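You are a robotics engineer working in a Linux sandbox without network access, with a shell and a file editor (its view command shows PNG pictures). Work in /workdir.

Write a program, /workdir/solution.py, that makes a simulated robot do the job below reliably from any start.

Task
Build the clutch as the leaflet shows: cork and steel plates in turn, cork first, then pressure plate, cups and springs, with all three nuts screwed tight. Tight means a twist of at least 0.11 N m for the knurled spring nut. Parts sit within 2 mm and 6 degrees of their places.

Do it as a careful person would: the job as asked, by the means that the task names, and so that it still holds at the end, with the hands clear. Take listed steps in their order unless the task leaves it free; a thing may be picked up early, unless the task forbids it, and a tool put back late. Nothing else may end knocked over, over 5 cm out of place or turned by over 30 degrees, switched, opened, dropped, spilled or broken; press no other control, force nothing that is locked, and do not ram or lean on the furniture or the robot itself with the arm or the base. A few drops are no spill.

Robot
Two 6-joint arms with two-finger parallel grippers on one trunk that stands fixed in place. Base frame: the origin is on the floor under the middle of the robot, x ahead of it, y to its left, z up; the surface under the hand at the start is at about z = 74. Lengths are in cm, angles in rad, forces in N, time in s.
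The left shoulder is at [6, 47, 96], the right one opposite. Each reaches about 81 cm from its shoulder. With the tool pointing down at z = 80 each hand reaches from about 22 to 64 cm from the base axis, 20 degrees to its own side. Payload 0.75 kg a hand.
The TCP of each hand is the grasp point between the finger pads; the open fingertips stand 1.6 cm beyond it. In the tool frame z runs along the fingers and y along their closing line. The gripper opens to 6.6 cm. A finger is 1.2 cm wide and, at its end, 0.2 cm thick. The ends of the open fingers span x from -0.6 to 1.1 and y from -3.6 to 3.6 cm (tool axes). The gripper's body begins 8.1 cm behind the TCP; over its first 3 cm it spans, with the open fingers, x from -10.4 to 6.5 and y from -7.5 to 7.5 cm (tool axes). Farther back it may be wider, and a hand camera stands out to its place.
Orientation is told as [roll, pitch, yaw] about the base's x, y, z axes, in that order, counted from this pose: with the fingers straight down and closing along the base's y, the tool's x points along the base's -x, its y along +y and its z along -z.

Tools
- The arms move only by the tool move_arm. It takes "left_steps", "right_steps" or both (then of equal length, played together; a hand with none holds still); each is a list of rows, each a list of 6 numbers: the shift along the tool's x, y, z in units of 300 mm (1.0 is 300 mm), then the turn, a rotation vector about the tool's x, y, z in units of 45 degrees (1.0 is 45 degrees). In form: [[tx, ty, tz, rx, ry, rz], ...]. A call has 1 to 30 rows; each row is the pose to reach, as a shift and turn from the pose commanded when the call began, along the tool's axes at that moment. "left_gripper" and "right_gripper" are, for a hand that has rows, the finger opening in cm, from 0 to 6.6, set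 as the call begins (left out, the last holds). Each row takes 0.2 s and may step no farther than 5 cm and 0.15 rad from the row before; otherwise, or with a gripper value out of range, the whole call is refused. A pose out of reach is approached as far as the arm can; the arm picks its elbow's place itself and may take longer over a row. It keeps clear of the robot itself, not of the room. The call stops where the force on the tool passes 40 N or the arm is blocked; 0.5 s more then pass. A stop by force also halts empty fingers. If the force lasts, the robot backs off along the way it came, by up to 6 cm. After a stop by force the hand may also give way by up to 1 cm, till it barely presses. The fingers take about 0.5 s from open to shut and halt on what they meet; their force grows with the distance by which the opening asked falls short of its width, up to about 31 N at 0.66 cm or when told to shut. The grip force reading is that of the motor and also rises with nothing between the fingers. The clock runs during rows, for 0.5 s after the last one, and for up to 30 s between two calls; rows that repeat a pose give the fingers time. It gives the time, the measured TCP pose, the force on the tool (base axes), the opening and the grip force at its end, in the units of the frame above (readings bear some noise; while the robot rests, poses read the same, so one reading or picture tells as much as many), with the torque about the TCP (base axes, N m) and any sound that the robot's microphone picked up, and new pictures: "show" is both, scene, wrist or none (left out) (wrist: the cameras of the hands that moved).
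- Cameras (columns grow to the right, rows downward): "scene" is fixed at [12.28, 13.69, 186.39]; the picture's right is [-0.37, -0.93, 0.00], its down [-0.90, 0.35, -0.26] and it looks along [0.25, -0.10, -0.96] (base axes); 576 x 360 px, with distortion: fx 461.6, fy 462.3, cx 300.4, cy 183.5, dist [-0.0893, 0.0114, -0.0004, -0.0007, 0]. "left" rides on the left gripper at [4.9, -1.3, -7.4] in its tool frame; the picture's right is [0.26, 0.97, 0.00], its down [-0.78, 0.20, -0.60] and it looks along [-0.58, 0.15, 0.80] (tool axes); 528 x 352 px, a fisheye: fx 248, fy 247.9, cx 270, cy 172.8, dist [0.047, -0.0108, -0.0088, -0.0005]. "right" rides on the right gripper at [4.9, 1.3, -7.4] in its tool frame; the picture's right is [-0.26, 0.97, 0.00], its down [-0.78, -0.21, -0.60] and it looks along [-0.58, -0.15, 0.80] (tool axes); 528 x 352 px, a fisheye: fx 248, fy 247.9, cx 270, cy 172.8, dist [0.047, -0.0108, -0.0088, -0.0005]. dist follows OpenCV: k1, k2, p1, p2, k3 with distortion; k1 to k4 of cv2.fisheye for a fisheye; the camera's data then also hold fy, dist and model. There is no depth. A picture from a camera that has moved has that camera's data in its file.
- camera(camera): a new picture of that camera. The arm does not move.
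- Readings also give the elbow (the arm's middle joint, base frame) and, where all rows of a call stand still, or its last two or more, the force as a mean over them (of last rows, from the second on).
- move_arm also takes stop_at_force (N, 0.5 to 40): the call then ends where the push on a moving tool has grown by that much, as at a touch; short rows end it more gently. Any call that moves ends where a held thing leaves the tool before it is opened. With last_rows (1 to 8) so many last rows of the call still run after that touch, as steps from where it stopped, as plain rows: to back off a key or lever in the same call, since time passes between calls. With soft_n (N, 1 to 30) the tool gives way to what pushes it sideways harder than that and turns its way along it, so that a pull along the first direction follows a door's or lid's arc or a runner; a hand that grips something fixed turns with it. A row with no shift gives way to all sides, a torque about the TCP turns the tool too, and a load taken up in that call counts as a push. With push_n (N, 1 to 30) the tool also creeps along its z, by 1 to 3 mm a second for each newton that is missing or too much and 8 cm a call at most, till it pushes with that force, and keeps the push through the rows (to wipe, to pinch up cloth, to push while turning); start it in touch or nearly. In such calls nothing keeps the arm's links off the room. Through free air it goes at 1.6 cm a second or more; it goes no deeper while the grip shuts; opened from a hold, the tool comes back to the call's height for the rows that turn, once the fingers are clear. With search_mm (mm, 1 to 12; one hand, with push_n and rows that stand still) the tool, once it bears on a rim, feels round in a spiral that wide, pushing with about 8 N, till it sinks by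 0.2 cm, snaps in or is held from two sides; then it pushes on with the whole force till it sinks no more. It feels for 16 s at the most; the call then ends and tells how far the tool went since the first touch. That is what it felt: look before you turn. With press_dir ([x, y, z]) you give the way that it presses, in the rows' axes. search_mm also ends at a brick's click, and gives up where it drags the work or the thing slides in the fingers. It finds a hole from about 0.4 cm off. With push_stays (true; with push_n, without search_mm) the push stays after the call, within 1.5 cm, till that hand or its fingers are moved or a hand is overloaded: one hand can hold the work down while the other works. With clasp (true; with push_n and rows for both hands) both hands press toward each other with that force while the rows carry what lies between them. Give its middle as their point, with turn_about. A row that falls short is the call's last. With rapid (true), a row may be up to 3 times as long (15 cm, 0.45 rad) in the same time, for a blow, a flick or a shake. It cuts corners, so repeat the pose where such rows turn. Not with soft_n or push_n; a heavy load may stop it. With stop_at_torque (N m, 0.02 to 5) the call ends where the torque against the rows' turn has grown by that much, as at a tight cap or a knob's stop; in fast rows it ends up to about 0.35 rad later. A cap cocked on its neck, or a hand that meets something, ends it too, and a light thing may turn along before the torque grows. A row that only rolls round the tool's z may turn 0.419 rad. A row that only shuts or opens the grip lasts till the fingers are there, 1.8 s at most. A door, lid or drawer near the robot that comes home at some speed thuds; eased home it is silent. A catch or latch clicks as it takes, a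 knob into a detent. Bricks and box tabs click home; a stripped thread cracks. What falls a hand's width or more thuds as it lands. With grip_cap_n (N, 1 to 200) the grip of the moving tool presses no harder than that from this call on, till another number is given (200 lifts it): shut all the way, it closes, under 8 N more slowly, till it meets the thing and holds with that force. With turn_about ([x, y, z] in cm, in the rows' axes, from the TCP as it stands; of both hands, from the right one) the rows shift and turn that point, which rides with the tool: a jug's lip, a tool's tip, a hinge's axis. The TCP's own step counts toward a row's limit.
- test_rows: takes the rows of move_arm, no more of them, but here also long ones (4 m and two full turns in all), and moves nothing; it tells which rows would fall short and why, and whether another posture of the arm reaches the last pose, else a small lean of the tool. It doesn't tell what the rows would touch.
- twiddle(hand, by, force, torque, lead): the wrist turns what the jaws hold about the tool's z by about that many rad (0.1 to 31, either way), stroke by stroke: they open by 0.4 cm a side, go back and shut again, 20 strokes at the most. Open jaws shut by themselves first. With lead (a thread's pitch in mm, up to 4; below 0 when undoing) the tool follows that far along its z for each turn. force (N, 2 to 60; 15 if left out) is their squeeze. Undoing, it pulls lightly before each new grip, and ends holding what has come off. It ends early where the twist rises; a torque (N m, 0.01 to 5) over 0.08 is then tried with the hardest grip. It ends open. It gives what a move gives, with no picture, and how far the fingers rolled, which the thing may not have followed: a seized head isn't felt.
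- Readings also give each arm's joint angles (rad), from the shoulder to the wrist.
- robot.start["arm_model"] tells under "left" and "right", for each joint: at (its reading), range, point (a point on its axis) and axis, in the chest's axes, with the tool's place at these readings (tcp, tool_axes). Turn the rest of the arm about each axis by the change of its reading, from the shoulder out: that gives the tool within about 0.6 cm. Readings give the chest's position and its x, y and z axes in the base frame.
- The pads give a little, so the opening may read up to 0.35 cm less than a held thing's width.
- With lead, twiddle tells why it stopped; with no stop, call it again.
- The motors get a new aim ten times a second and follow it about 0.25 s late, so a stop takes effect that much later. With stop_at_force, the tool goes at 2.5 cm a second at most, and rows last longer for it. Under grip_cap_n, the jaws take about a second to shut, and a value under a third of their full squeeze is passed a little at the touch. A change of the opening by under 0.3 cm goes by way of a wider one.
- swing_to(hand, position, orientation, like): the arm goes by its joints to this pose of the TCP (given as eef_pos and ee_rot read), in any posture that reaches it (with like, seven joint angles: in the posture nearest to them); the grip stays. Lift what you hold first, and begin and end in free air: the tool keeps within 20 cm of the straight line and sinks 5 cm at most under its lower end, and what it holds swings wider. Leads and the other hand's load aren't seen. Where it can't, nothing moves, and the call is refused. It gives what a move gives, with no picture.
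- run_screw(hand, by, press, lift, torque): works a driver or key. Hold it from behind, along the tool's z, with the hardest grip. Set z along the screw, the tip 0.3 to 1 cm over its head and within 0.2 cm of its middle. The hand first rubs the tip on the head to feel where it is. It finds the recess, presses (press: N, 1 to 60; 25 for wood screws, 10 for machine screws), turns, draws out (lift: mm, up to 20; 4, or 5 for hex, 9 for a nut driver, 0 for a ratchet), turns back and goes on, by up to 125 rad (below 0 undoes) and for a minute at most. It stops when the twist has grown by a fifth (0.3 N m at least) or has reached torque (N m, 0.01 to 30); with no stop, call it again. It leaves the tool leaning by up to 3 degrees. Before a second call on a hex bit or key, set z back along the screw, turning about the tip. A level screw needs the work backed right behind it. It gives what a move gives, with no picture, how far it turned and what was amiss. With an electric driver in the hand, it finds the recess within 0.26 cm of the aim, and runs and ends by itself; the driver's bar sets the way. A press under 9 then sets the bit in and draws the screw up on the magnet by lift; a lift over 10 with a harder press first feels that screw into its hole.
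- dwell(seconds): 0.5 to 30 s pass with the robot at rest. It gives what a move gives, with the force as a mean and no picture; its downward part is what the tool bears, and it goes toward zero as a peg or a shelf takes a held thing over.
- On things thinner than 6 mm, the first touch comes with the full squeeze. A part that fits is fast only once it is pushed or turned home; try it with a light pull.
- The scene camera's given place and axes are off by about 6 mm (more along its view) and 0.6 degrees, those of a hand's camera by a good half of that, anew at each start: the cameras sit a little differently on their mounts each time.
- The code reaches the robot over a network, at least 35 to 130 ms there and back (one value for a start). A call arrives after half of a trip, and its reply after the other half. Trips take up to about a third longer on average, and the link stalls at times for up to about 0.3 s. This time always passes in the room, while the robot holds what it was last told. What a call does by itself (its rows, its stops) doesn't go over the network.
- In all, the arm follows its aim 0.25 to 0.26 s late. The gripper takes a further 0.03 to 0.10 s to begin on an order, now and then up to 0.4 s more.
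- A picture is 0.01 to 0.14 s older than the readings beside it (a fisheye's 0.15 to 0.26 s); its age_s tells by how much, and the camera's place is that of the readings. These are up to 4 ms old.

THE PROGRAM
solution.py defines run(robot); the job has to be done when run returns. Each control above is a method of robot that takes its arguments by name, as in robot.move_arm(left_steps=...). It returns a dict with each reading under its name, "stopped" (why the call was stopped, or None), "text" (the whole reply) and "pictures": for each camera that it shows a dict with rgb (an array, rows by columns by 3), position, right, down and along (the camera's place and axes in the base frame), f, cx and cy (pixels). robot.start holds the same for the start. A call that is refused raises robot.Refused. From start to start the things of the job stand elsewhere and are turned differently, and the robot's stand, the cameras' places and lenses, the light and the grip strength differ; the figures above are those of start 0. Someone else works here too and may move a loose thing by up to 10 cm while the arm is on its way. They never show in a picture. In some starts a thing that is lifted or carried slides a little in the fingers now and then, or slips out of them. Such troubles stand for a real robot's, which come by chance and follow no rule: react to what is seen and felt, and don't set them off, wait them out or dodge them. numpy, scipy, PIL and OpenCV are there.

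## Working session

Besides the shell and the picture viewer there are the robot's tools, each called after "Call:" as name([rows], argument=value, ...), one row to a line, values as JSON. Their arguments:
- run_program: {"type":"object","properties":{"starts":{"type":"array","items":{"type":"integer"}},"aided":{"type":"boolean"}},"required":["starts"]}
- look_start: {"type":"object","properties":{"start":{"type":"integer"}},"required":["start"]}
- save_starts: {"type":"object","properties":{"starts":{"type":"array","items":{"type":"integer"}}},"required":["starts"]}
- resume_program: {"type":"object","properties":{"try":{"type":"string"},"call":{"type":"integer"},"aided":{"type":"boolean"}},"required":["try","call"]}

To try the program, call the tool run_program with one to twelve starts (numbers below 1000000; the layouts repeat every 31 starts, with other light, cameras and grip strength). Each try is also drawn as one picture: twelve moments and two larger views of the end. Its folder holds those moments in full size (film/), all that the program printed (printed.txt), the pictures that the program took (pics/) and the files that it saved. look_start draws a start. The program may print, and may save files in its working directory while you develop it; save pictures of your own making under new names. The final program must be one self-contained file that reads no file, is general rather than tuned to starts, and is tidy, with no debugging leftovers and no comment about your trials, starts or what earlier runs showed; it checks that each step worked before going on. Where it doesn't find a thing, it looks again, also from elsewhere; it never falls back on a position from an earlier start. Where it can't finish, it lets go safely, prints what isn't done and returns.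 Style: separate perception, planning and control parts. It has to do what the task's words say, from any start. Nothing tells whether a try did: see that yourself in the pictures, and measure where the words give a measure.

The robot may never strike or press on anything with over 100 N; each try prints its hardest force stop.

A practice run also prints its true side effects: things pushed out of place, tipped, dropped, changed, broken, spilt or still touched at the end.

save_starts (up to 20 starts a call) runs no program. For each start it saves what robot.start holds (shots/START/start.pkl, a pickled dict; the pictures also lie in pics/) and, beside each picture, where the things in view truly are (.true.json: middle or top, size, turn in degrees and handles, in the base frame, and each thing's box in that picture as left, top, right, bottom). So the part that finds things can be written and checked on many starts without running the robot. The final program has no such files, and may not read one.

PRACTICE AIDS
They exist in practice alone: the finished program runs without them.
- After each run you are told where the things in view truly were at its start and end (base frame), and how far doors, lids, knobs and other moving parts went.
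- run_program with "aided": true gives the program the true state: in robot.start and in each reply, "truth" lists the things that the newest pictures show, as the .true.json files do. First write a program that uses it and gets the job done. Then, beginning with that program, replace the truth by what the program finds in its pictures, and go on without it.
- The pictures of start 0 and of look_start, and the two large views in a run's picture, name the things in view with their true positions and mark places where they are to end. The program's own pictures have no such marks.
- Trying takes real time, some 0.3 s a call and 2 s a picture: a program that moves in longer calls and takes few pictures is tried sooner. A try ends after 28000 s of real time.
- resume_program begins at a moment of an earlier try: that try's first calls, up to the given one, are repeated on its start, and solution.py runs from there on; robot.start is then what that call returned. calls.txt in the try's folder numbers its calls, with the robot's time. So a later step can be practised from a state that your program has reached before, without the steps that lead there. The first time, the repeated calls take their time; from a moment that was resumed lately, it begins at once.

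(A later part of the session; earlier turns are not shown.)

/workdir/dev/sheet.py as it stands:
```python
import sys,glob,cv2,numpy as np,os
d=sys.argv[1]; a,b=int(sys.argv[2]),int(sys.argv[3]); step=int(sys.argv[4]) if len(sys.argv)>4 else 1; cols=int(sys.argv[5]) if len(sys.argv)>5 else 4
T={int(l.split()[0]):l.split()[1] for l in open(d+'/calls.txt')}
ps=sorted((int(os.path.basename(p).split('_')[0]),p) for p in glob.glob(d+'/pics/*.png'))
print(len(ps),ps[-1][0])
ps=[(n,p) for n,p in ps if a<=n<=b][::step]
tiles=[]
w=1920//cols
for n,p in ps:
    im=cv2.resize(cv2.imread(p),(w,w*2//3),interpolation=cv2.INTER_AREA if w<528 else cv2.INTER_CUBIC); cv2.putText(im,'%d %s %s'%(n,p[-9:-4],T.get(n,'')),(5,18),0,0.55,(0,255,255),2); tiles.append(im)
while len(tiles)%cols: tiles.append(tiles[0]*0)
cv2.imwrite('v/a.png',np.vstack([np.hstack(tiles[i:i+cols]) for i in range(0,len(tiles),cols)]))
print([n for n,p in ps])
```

View /workdir/v/a.png

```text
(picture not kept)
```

```bash
cd /workdir && cat src/k_arm.py
```

```text
# --------------------------------------------------------------------------
# Control: one arm
# --------------------------------------------------------------------------

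class Arm:
    """Moves one hand to true poses.

    A joint follows its aim only once that lies beyond the joint's friction (PLAY) and its
    sag, so the aims are led by that much; `slack` is where each aim lies within the play.
    """

    PLAY = np.array([2.5, 5.0, 5.0, 1.5, 1.5, 4.0]) * 1e-3
    LOADED_PLAY = np.array([0.0, 0.011, 0.0, 0.0, 0.0, 0.0])
    LIGHT = np.array([0, 0, 0, 1, 1, 1])
    SAG = np.array([-0.022, -0.02, 0.0])
    ROW_SHIFT, ROW_TURN, MOST_ROWS = 4.0, 0.13, 30
    HAUL_LEAD, BLOCKING_FORCE = 0.003, 12.0

    def __init__(self, robot, hand, calibration):
        self.robot, self.hand, self.calibration = robot, hand, calibration
        self.linkage = calibration.linkage[hand]
        self.slack, self.lag = np.zeros(6), np.zeros(6)
        self.read(robot.start)

    def read(self, reply):
        self.joints = self.linkage.joints(read_tool(reply, self.hand))
        self.gap, self.squeeze = reply[self.hand + "_finger_gap"], reply[self.hand + "_finger_force"]
        self.force, self.torque = (np.array(reply[self.hand + name]) for name in ("_contact_force", "_wrist_torque"))
        self.reply = reply

    def tool(self):
        return self.calibration.tool(self.hand, self.joints)

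    def joints_for(self, tool):
        return self.calibration.joints(self.hand, tool, 0.15)

    def holds(self, width):
        """Whether something of about this width keeps the shut fingers apart."""
        return max(width - 0.8, 0.5) < self.gap < width + 0.4

    def play(self, joints):
        return self.PLAY + self.LOADED_PLAY * self.linkage.levers(joints)[0]

    def aim(self, joints, slack):
        aim = joints + slack
        aim[Calibration.SAGGING] += self.SAG * self.linkage.levers(joints)
        return aim

    def aims(self, path):
        """The poses to command for passing through joint readings, and the readings and slack at the end."""
        slack, before = self.slack * self.LIGHT, self.joints
        poses = [self.linkage.forward(self.aim(self.joints, self.slack))]
        for joints in path:
            moving = np.abs(joints - before) > 4e-4
            slack = np.where(moving, self.play(joints) * np.sign(joints - before), slack)
            before = np.where(moving, joints, before)
            last, following = poses[-1], self.linkage.forward(self.aim(before, slack))
            step = step_between(last, following)
            count = 1 + int(max(np.linalg.norm(step[:3]) / 4.9, np.linalg.norm(step[3:]) / 0.147))
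            poses += [blend(last, following, (k + 1) / count) for k in range(count)]
        return poses, before, slack

    def send(self, steps, gap=None, **options):
        """Plays steps from the commanded pose, in cm and rad along the tool's axes."""
        rows = [list(np.r_[step[:3] / 30, step[3:] / (np.pi / 4)]) for step in np.array(steps, float)]
        if gap is not None:
            options[self.hand + "_gripper"] = float(np.clip(gap, 0, 6.6))
        try:
            self.read(self.robot.move_arm(**{self.hand + "_steps": rows}, **options))
        except self.robot.Refused as refusal:
            raise Setback("a move was refused: %s" % refusal) from refusal

    def follow(self, path, gap=None, rest=0, **options):
        """Passes through joint readings, one a row, and stays at the last for `rest` more rows."""
        poses, joints, slack = self.aims(path)
        if len(poses) - 1 + rest > self.MOST_ROWS:
            part = min(len(path) * 2 // 3, self.MOST_ROWS - 4)
            self.follow(path[:part], gap, **{**options, "show": "none"})
            return self.follow(path[part:], None, rest, **options)
        before, play = self.joints, self.play(joints)
        self.send([step_between(poses[0], aim) for aim in poses[1:] + poses[-1:] * rest], gap, **options)
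        self.lag = slack + joints - self.joints
        driven = (np.abs(slack) > 0.9 * play) & (np.abs(self.joints - before) > 1.5e-3)
        self.slack = np.clip(self.lag, -play, play)
        self.slack += 0.6 * driven * (slack - self.slack)
        self.heed_stop()

    def heed_block(self):
        """Notes that the last move fell short because the hand met something."""
        self.slack = self.lag

    def heed_stop(self):
        """A stop puts the aims where the joints are; any but the asked one on torque is a setback."""
        if self.reply["stopped"]:
            self.slack = self.joints - self.aim(self.joints, 0)
            if "left the tool" in self.reply["stopped"]:
                raise Slip("a part slipped out of the fingers")
            if "torque grew" not in self.reply["stopped"]:
                raise Setback(self.reply["stopped"])

    def roll(self, angle, pivot, stride=0.4, **options):
        """Turns the wrist alone, about a line along the fingers; this shakes the other joints to their aims."""
        count = 1 + int(abs(angle) / stride)
        self.send([np.r_[0, 0, 0, 0, 0, angle * (k + 1) / count] for k in range(count)],
                  turn_about=[float(pivot[0]), float(pivot[1]), 0.0], **options)
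        self.slack = self.slack * np.exp(-(angle / 3) ** 2)
        self.slack[5] = np.sign(angle) * self.PLAY[5]
        self.heed_stop()

    def swivel(self, angle, pivot, press=0.0, **options):
        """Turns the hand slowly clockwise about the vertical through a riding point, aiming lower by `press`."""
        shares, tool = np.linspace(0, 1, 2 + int(abs(angle) / 0.07))[1:], raised(self.tool(), -press)
        self.follow([self.joints_for(swivelled(tool, pivot, share * angle)) for share in shares], **options)

    def stir(self, tool, point, shifts, radii):
        """Circles a riding point about its place by the wrist, while the arm takes that place through shifts."""
        start, path = raised(self.tool(), self.miss(tool, point)[2]), []
        for k, (shift, radius) in enumerate(zip(shifts, radii)):
            goal = shifted(tool, shift + radius * heading(k))
            path.append(self.nudged(self.joints_for(shifted(start, shift)), goal, point))
        self.follow(path)
        self.heed_block()

    def rows_for(self, start, end, stride):
        step = step_between(start, end)
        return 1 + int(max(np.linalg.norm(step[:3]) / stride, np.linalg.norm(step[3:]) / self.ROW_TURN))

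    def glide(self, tool, stride=2.0, **options):
        """Goes straight to a pose."""
        start = self.tool()
        count = self.rows_for(start, tool, stride)
        self.follow([self.joints_for(blend(start, tool, (k + 1) / count)) for k in range(count)], **options)

    def travel(self, waypoints, **options):
        """Goes through joint readings, easing in and out."""
        corners = np.array([self.joints] + list(waypoints))
        fine = np.concatenate([np.linspace(a, b, 20, endpoint=False) for a, b in zip(corners, corners[1:])]
                              + [corners[-1:]])
        tools = [self.linkage.forward(joints) for joints in fine]
        steps = np.array([step_between(a, b) for a, b in zip(tools, tools[1:])])
        costs = np.maximum(np.linalg.norm(steps[:, :3], axis=1) / self.ROW_SHIFT,
                           np.linalg.norm(steps[:, 3:], axis=1) / self.ROW_TURN) + 1e-9
        progress = np.r_[0, np.cumsum(costs)]
        count = int(progress[-1] + 3)
        pace = np.minimum(np.minimum(np.arange(count), np.arange(count)[::-1]) * 0.35 + 0.3, 1.0)
        marks = np.cumsum(pace) / pace.sum() * progress[-1]
        self.follow(np.array([np.interp(marks, progress, column) for column in fine.T]).T, **options)

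    def miss(self, tool, point):
        """How far a point riding with the tool is from where a pose would put it, and the turn about the vertical."""
        return self.miss_at(self.joints, tool, point)

    def miss_at(self, joints, tool, point):
        now = self.calibration.tool(self.hand, joints)
        return np.r_[apply(tool, point) - apply(now, point), turn_vector(tool[:3, :3] @ now[:3, :3].T)[2]]

    def nudged(self, joints, tool, point):
        """Joint readings with the wrist so changed that a riding point is over its place."""
        joints = joints.copy()
        for _ in range(2):
            true = joints + self.calibration.offsets(self.hand, joints)
            axes, pivots = (rows[3:] for rows in self.linkage.axes(true))
            answer = np.c_[np.cross(axes, apply(tool, point) - pivots)[:, :2], axes[:, 2]].T
            joints[3:] += np.linalg.solve(answer, self.miss_at(joints, tool, point)[[0, 1, 3]])
        return joints

    def edge(self, tool, point, stride=1.0, **options):
        """Brings a riding point to its place: the height by the arm, the rest by the wrist, which has little play."""
        rise = self.miss(tool, point)[2]
        at_height = self.joints_for(raised(self.tool(), rise)) if abs(rise) > 0.12 else self.joints
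        joints = self.nudged(at_height, tool, point)
        count = 1 + int(max(abs(rise) / stride, np.abs(joints - self.joints).max() / self.ROW_TURN))
        self.follow(np.linspace(self.joints, joints, count + 1)[1:], **options)
        note('    edge %.2f' % rise, self.miss(tool, point))

    def descend(self, tool, point):
        """Lowers a riding point to its place in ever shorter steps; tells whether nothing stopped it short."""
        shortfall, surplus, blocked = 0.0, np.zeros(6), False
        for _ in range(5):
            left = -self.miss(tool, point)[2]
            if left < 0.13 or blocked:
                break
            aim = raised(tool, min(0.25 * left, 0.35) * (left > 0.2))
            self.edge(aim, point, 0.4)
            shortfall += max(-self.miss(aim, point)[2], 0)
            surplus += self.lag - self.slack
            blocked = shortfall > 0.7 or self.force[2] > self.BLOCKING_FORCE
        if blocked:
            self.slack = self.slack + surplus
        return self.miss(tool, point)[2] > -0.3

    def haul(self, shift):
        """Draws the basket along by aiming ever farther beyond it, mostly with the first joint; then eases off."""
        start, way, length, aimed = self.tool(), unit(shift), np.linalg.norm(shift), 0.0
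        lead = np.r_[self.HAUL_LEAD * np.cross(start[:3, 3] - self.linkage.shoulder, way)[2], np.zeros(5)]
        for _ in range(8):
            done = (self.tool() - start)[:3, 3] @ way
            note('haul %.2f of %.2f' % (done, aimed), (self.tool() - start)[:3, 3], lead[0], self.reply[self.hand + '_contact_force'], self.gap)
            if done > length - 0.3 or aimed > done + 3:
                break
            marks = np.linspace(aimed, aimed + min(length - done, 1.5), 7)[1:]
            self.follow([self.joints_for(shifted(start, mark * way)) + min(mark, 1) * lead for mark in marks], rest=1)
            self.heed_block()
            aimed = marks[-1]
        self.glide(shifted(self.tool(), -0.1 * way), rest=2)

    def alight(self, tool, point, within):
        """Comes down to a pose in free air, from above again if it sank too far."""
        for _ in range(3):
            self.descend(tool, point)
            self.settle(tool, point, 0.1, 2)
            if self.miss(tool, point)[2] < within:
                return
            self.edge(raised(tool, 0.1), point, 0.4)

    def settle(self, tool, point, within=0.07, tries=4):
        """Corrects the hand till the readings put a riding point over its place."""
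        for _ in range(tries):
            miss = self.miss(tool, point)
            if np.hypot(miss[0], miss[1]) < within and abs(miss[3]) < 0.012:
                return
            self.edge(raised(tool, -miss[2]), point)

    def grip(self, gap, **options):
        self.follow([self.joints], gap, rest=2, **options)

    def shot(self):
        """The picture of the last reply."""
        return Shot(self.hand, self.joints, self.gap, self.reply["pictures"][self.hand])
```

```bash
cd /workdir && python3 dev/sheet.py runs/036_start425 700 1010 2 7
```

```text
387 1212
[704, 715, 727, 739, 753, 766, 778, 789, 802, 804, 810, 822, 831, 838, 845, 851, 857, 859, 866, 869, 878, 880, 882, 884, 886, 888, 890, 900, 902, 904, 906, 908, 910, 912, 914, 916, 918, 926, 936, 947, 958, 971, 985, 998]
```

View /workdir/v/a.png

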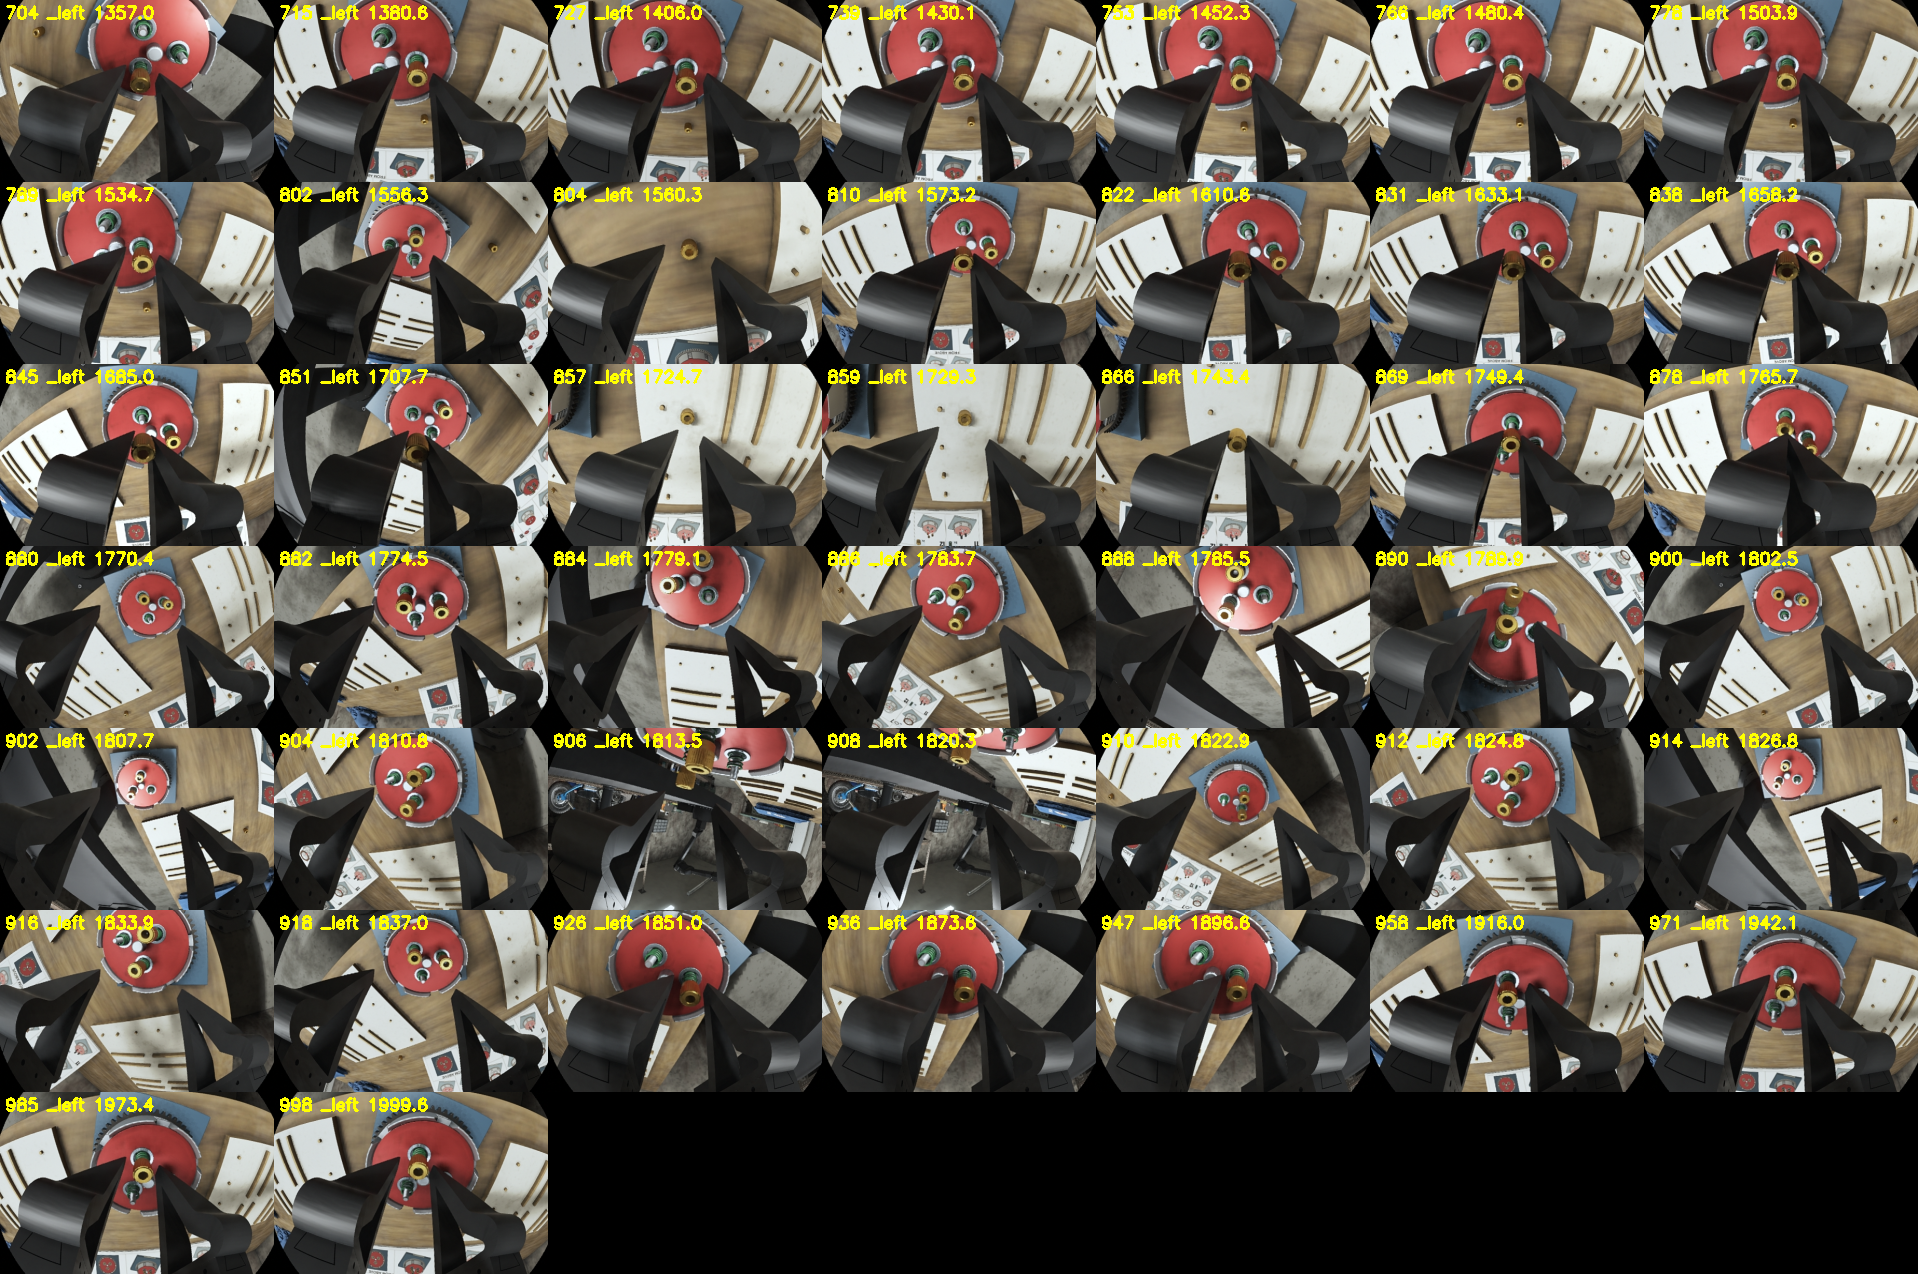

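```bash
cd /workdir && ls -d runs/0[23]* | sed 's/_start.*//' | uniq -c | tr '\n' ' '; echo; for d in runs/029* runs/031* runs/033* runs/034*; do [ -f $d/notes.txt ] || continue; s=${d##*start}; l=$((s%31)); case $l in 2|4|14) echo "== $d layout $l"; grep -E "suspect (pressure|steel)|identify (pressure|steel)|ASIDE" $d/notes.txt | head -12 | cut -c1-200;; esac; done; sed -n 1,180p src/b_shapes.py
```

```text
      8 runs/020       6 runs/021       1 runs/022      11 runs/023      11 runs/024      12 runs/025      12 runs/029      12 runs/030      12 runs/031       8 runs/032      12 runs/034      12 runs/035      12 runs/036 
== runs/029_start107 layout 14
[24] suspect pressure plate 0.66 [ 63.7  -18.83  76.13] yaw -28.9 lean 8.6
[24] suspect steel plate 0.67 [ 46.99 -23.4   76.36] yaw 5.6 lean 0.9
[24] suspect steel plate 0.62 [46.92 -9.65 76.34] yaw -13.2 lean 1.9
[24] suspect steel plate 0.45 [ 60.66 -23.33  76.8 ] yaw -19.8 lean 3.9
[25] identify steel plate [ 60.61 -23.32  76.81] yaw -19.8 lean 6.8 0.44 282 ('TRUE', [60.3, -23.5, 76.7], -110.0, 7)
[57] ASIDE pressure plate 0.42 right
== runs/031_start312 layout 2
[24] suspect pressure plate 0.70 [ 53.97 -24.85  76.28] yaw -17.1 lean 7.3
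[24] suspect steel plate 0.68 [ 38.92 -16.5   76.26] yaw -13.3 lean 1.8
[24] suspect steel plate 0.66 [ 39.09 -30.24  76.37] yaw 5.7 lean 0.4
[24] suspect steel plate 0.53 [ 52.77 -29.93  76.85] yaw -21.0 lean 2.5
[25] identify steel plate [ 52.8  -29.98  76.8 ] yaw -19.2 lean 6.4 0.48 282 ('TRUE', [51.5, -30.6, 76.7], -110.0, 8)
[54] ASIDE pressure plate 0.04 right
== runs/031_start314 layout 4
[24] suspect pressure plate 0.75 [ 50.21 -10.75  76.18] yaw 6.8 lean 7.0
[24] suspect steel plate 0.69 [ 38.85 -16.51  76.35] yaw 3.4 lean 0.7
[24] suspect steel plate 0.57 [38.74 -2.59 76.2 ] yaw -15.0 lean 0.8
[24] suspect steel plate 0.20 [ 52.5  -16.39  76.5 ] yaw 0.4 lean 0.0
[25] identify steel plate [ 52.54 -16.4   76.74] yaw -19.7 lean 7.0 0.45 282 ('TRUE', [52.0, -16.2, 76.7], -109.0, 7)
[50] ASIDE pressure plate 0.13 right
== runs/034_start376 layout 4
[24] suspect pressure plate 0.74 [ 50.19 -10.66  76.14] yaw 6.7 lean 7.1
[24] suspect steel plate 0.71 [ 38.79 -16.5   76.4 ] yaw 3.3 lean 0.4
[24] suspect steel plate 0.67 [38.71 -2.74 76.34] yaw -14.0 lean 0.5
[24] suspect steel plate 0.20 [ 52.43 -16.43  76.5 ] yaw 0.3 lean 0.0
[25] identify steel plate [ 52.45 -16.42  76.82] yaw -19.8 lean 6.8 0.46 282 ('TRUE', [52.0, -16.2, 76.7], -109.0, 7)
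[51] ASIDE pressure plate 0.14 right
[231] suspect pressure plate 0.69 [ 50.47 -29.93  74.36] yaw -0.0 lean 1.0
# --------------------------------------------------------------------------
# Perception: the shapes of things, as the edges that an eye sees of them
#
# edges(eye) gives points, tangents and whether each is in sight, all in the
# thing's own frame.
# --------------------------------------------------------------------------

def arc(radius, height, count, start=0.0, end=2 * np.pi, centre=(0, 0)):
    angle = start + (np.arange(count) + 0.5) / count * (end - start)
    cos, sin, zero = np.cos(angle), np.sin(angle), np.zeros(count)
    return (np.c_[centre[0] + radius * cos, centre[1] + radius * sin, zero + height],
            np.c_[-sin, cos, zero])


def line(start, end, count):
    start, end = np.array(start, float), np.array(end, float)
    share = (np.arange(count)[:, None] + 0.5) / count
    return start + share * (end - start), np.tile(unit(end - start), (count, 1))


def joined(pieces):
    return tuple(np.concatenate(column) for column in zip(*pieces))


def repeated(pieces, count):
    """Edges copied evenly round the z axis."""
    points, tangents = joined(pieces)
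    turns = [rot_z(2 * np.pi * k / count).T for k in range(count)]
    return joined([(points @ r, tangents @ r) for r in turns])


def rectangle(low, high, height, count):
    corners = [(low[0], low[1]), (high[0], low[1]), (high[0], high[1]), (low[0], high[1])]
    return joined([line((*corners[k - 1], height), (*corners[k], height), count) for k in range(4)])


def flanks(eye, radius, low, high, count, centre=(0, 0)):
    """The two outline edges of an upright cylinder."""
    offset = eye[:2] - np.asarray(centre)
    spread = np.arccos(min(radius / (np.hypot(*offset) + 1e-9), 1.0))
    bearing = np.arctan2(offset[1], offset[0])
    feet = [centre + radius * heading(bearing + side * spread)[:2] for side in (-1, 1)]
    return joined([line((*foot, low), (*foot, high), count) for foot in feet])


def sight_at(points, eye, height):
    """Where the lines of sight from points to the eye pass a height."""
    share = (height - points[:, 2]) / (eye[2] - points[:, 2])
    return points + share[:, None] * (eye - points)


def everything(edges):
    return (*edges, np.ones(len(edges[0]), bool))


def screened(screens, place, points, eye):
    """Whether any of some things hides each point of a shape that stands at a place."""
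    hidden = np.zeros(len(points), bool)
    for screen in screens:
        local = inverse(screen.pose) @ place
        hidden |= screen.shape.hides(apply(local, points), apply(local, eye))
    return hidden


class Thing:
    """Something in the room: its shape and where it was last seen."""

    def __init__(self, shape, place):
        self.shape, self.pose = shape, place


class Screened:
    """A shape near a place, less the edges that other things hide from one camera."""

    def __init__(self, shape, place, screens, camera):
        eye = apply(inverse(place), camera[:3, 3])
        self.shape, self.open = shape, ~screened(screens, place, shape.edges(eye)[0], eye)

    def edges(self, eye):
        points, tangents, seen = self.shape.edges(eye)
        return points, tangents, seen & self.open


class Fingertips:
    """The outlines of the two fingertips, in the tool's frame."""

    far, near, end, thick = -0.15, 0.8, 1.6, 0.27
    far_slope, near_slope, toe_in, back_slope = 0.36, 0.207, 0.1, 0.415

    def __init__(self, gap):
        self.gap = gap

    def corners(self, side, rise):
        """Far and near corners of the pad, then of the back, at a height over the tip."""
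        pad = self.gap / 2 + self.toe_in * rise
        back = self.gap / 2 + min(self.thick + self.back_slope * rise, 2.5)
        return np.array([(x, side * y, self.end - rise) for y in (pad, back) for x in (
            self.far - self.far_slope * rise, self.near + self.near_slope * rise)])

    def ends(self):
        return np.r_[self.corners(-1, 0), self.corners(1, 0)]

    def edges(self, eye):
        pieces = []
        for side in (-1, 1):
            tip, upper = self.corners(side, 0), self.corners(side, 2.5)
            pieces += [line(tip[0], tip[1], 10), line(tip[0], upper[0], 14), line(tip[3], upper[3], 14)]
        return everything(joined(pieces))

    def hulls(self):
        """Convex pieces that enclose the fingers."""
        for side in (-1, 1):
            yield np.r_[self.corners(side, 0), self.corners(side, 5.4)]
            yield np.r_[self.corners(side, 4), self.corners(side, 8.5)]
            yield np.array([(x, side * (self.gap / 2 + y), z) for y in (0.4, 2.45) for x, z in (
                (1.8, -3.8), (2.65, -4.6), (2.95, -5.2), (2.9, -5.9), (2.2, -7.5), (0, -7.5))])


class Tray:
    """A white board with four pairs of rails; its frame lies on the table amid the rails."""

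    name, size = "tray", 24.0
    half_depth, inner, outer, top, peg_top = 13.55, 19.65, 13.45, 1.4, 2.3
    rail_top, rail_half_length, rail_half_width, rail_spacing = 2.3, 5.5, 0.3, 2.2
    slot_x, slot_y = 6.8, 6.9

    def __init__(self, side):
        self.side = side

    def bounds(self):
        ends = sorted((self.side * self.outer, -self.side * self.inner))
        return np.array([-self.half_depth, ends[0]]), np.array([self.half_depth, ends[1]])

    def slots(self):
        return np.array([(x * self.slot_x, y * self.slot_y) for x in (-1, 1) for y in (-1, 1)])

    def rails(self):
        return np.array([slot + (0, side * self.rail_spacing) for slot in self.slots() for side in (-1, 1)])

    def pegs(self):
        return np.array([(x, -16.8 * self.side) for x in np.linspace(-10.4, 10.4, 4 + self.side)])

    def spots(self):
        """The corners and the pegs, which look like small parts from afar."""
        low, high = self.bounds()
        return np.r_[list(itertools.product(*zip(low + 0.6, high - 0.6))), self.pegs()]

    def rests(self):
        """Where a plate can lie clear of the board: on two rails, or on a rail and a corner peg."""
        return np.r_[self.slots(), [(x, -12.55 * self.side) for x in (-9.75, 9.75)]]

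    def sidings(self):
        """Where a plate can lie on the table just beyond the board's outer edge."""
        return [(x, self.side * (self.outer + 6.6)) for x in (-7, -1, 5)]

    def distance(self, points):
        low, high = self.bounds()
        rail = np.array([self.rail_half_length, self.rail_half_width, self.rail_top])
        rails = box_distance(points[:, None] - np.c_[self.rails(), np.zeros(8)], -rail, rail)
        pegs = cylinder_distance(points[:, None] - np.c_[self.pegs(), np.zeros(4 + self.side)], 0.25, 0, self.peg_top)
        return np.c_[box_distance(points, (*low, 0), (*high, self.top)), rails, pegs].min(axis=1)

    def face(self):
        """Points all over the board."""
        low, high = self.bounds()
        return np.array(list(itertools.product(*np.linspace(low + 1, high - 1, 14).T, [self.top])))

    def outline(self):
        rails = [line((x - 3, y, 0), (x + 3, y, 0), 8) for x, y in self.rails()]
        return joined([rectangle(*self.bounds(), 0, 50)] + rails)

    def edges(self, eye):
        pieces = [rectangle(*self.bounds(), self.top, 50)]
        for x, y in self.rails():
            for side in (-1, 1):
                edge = y + side * self.rail_half_width
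                pieces.append(line((x - 2.4, edge, self.rail_top), (x + 2.4, edge, self.rail_top), 5))
        return everything(joined(pieces))
```

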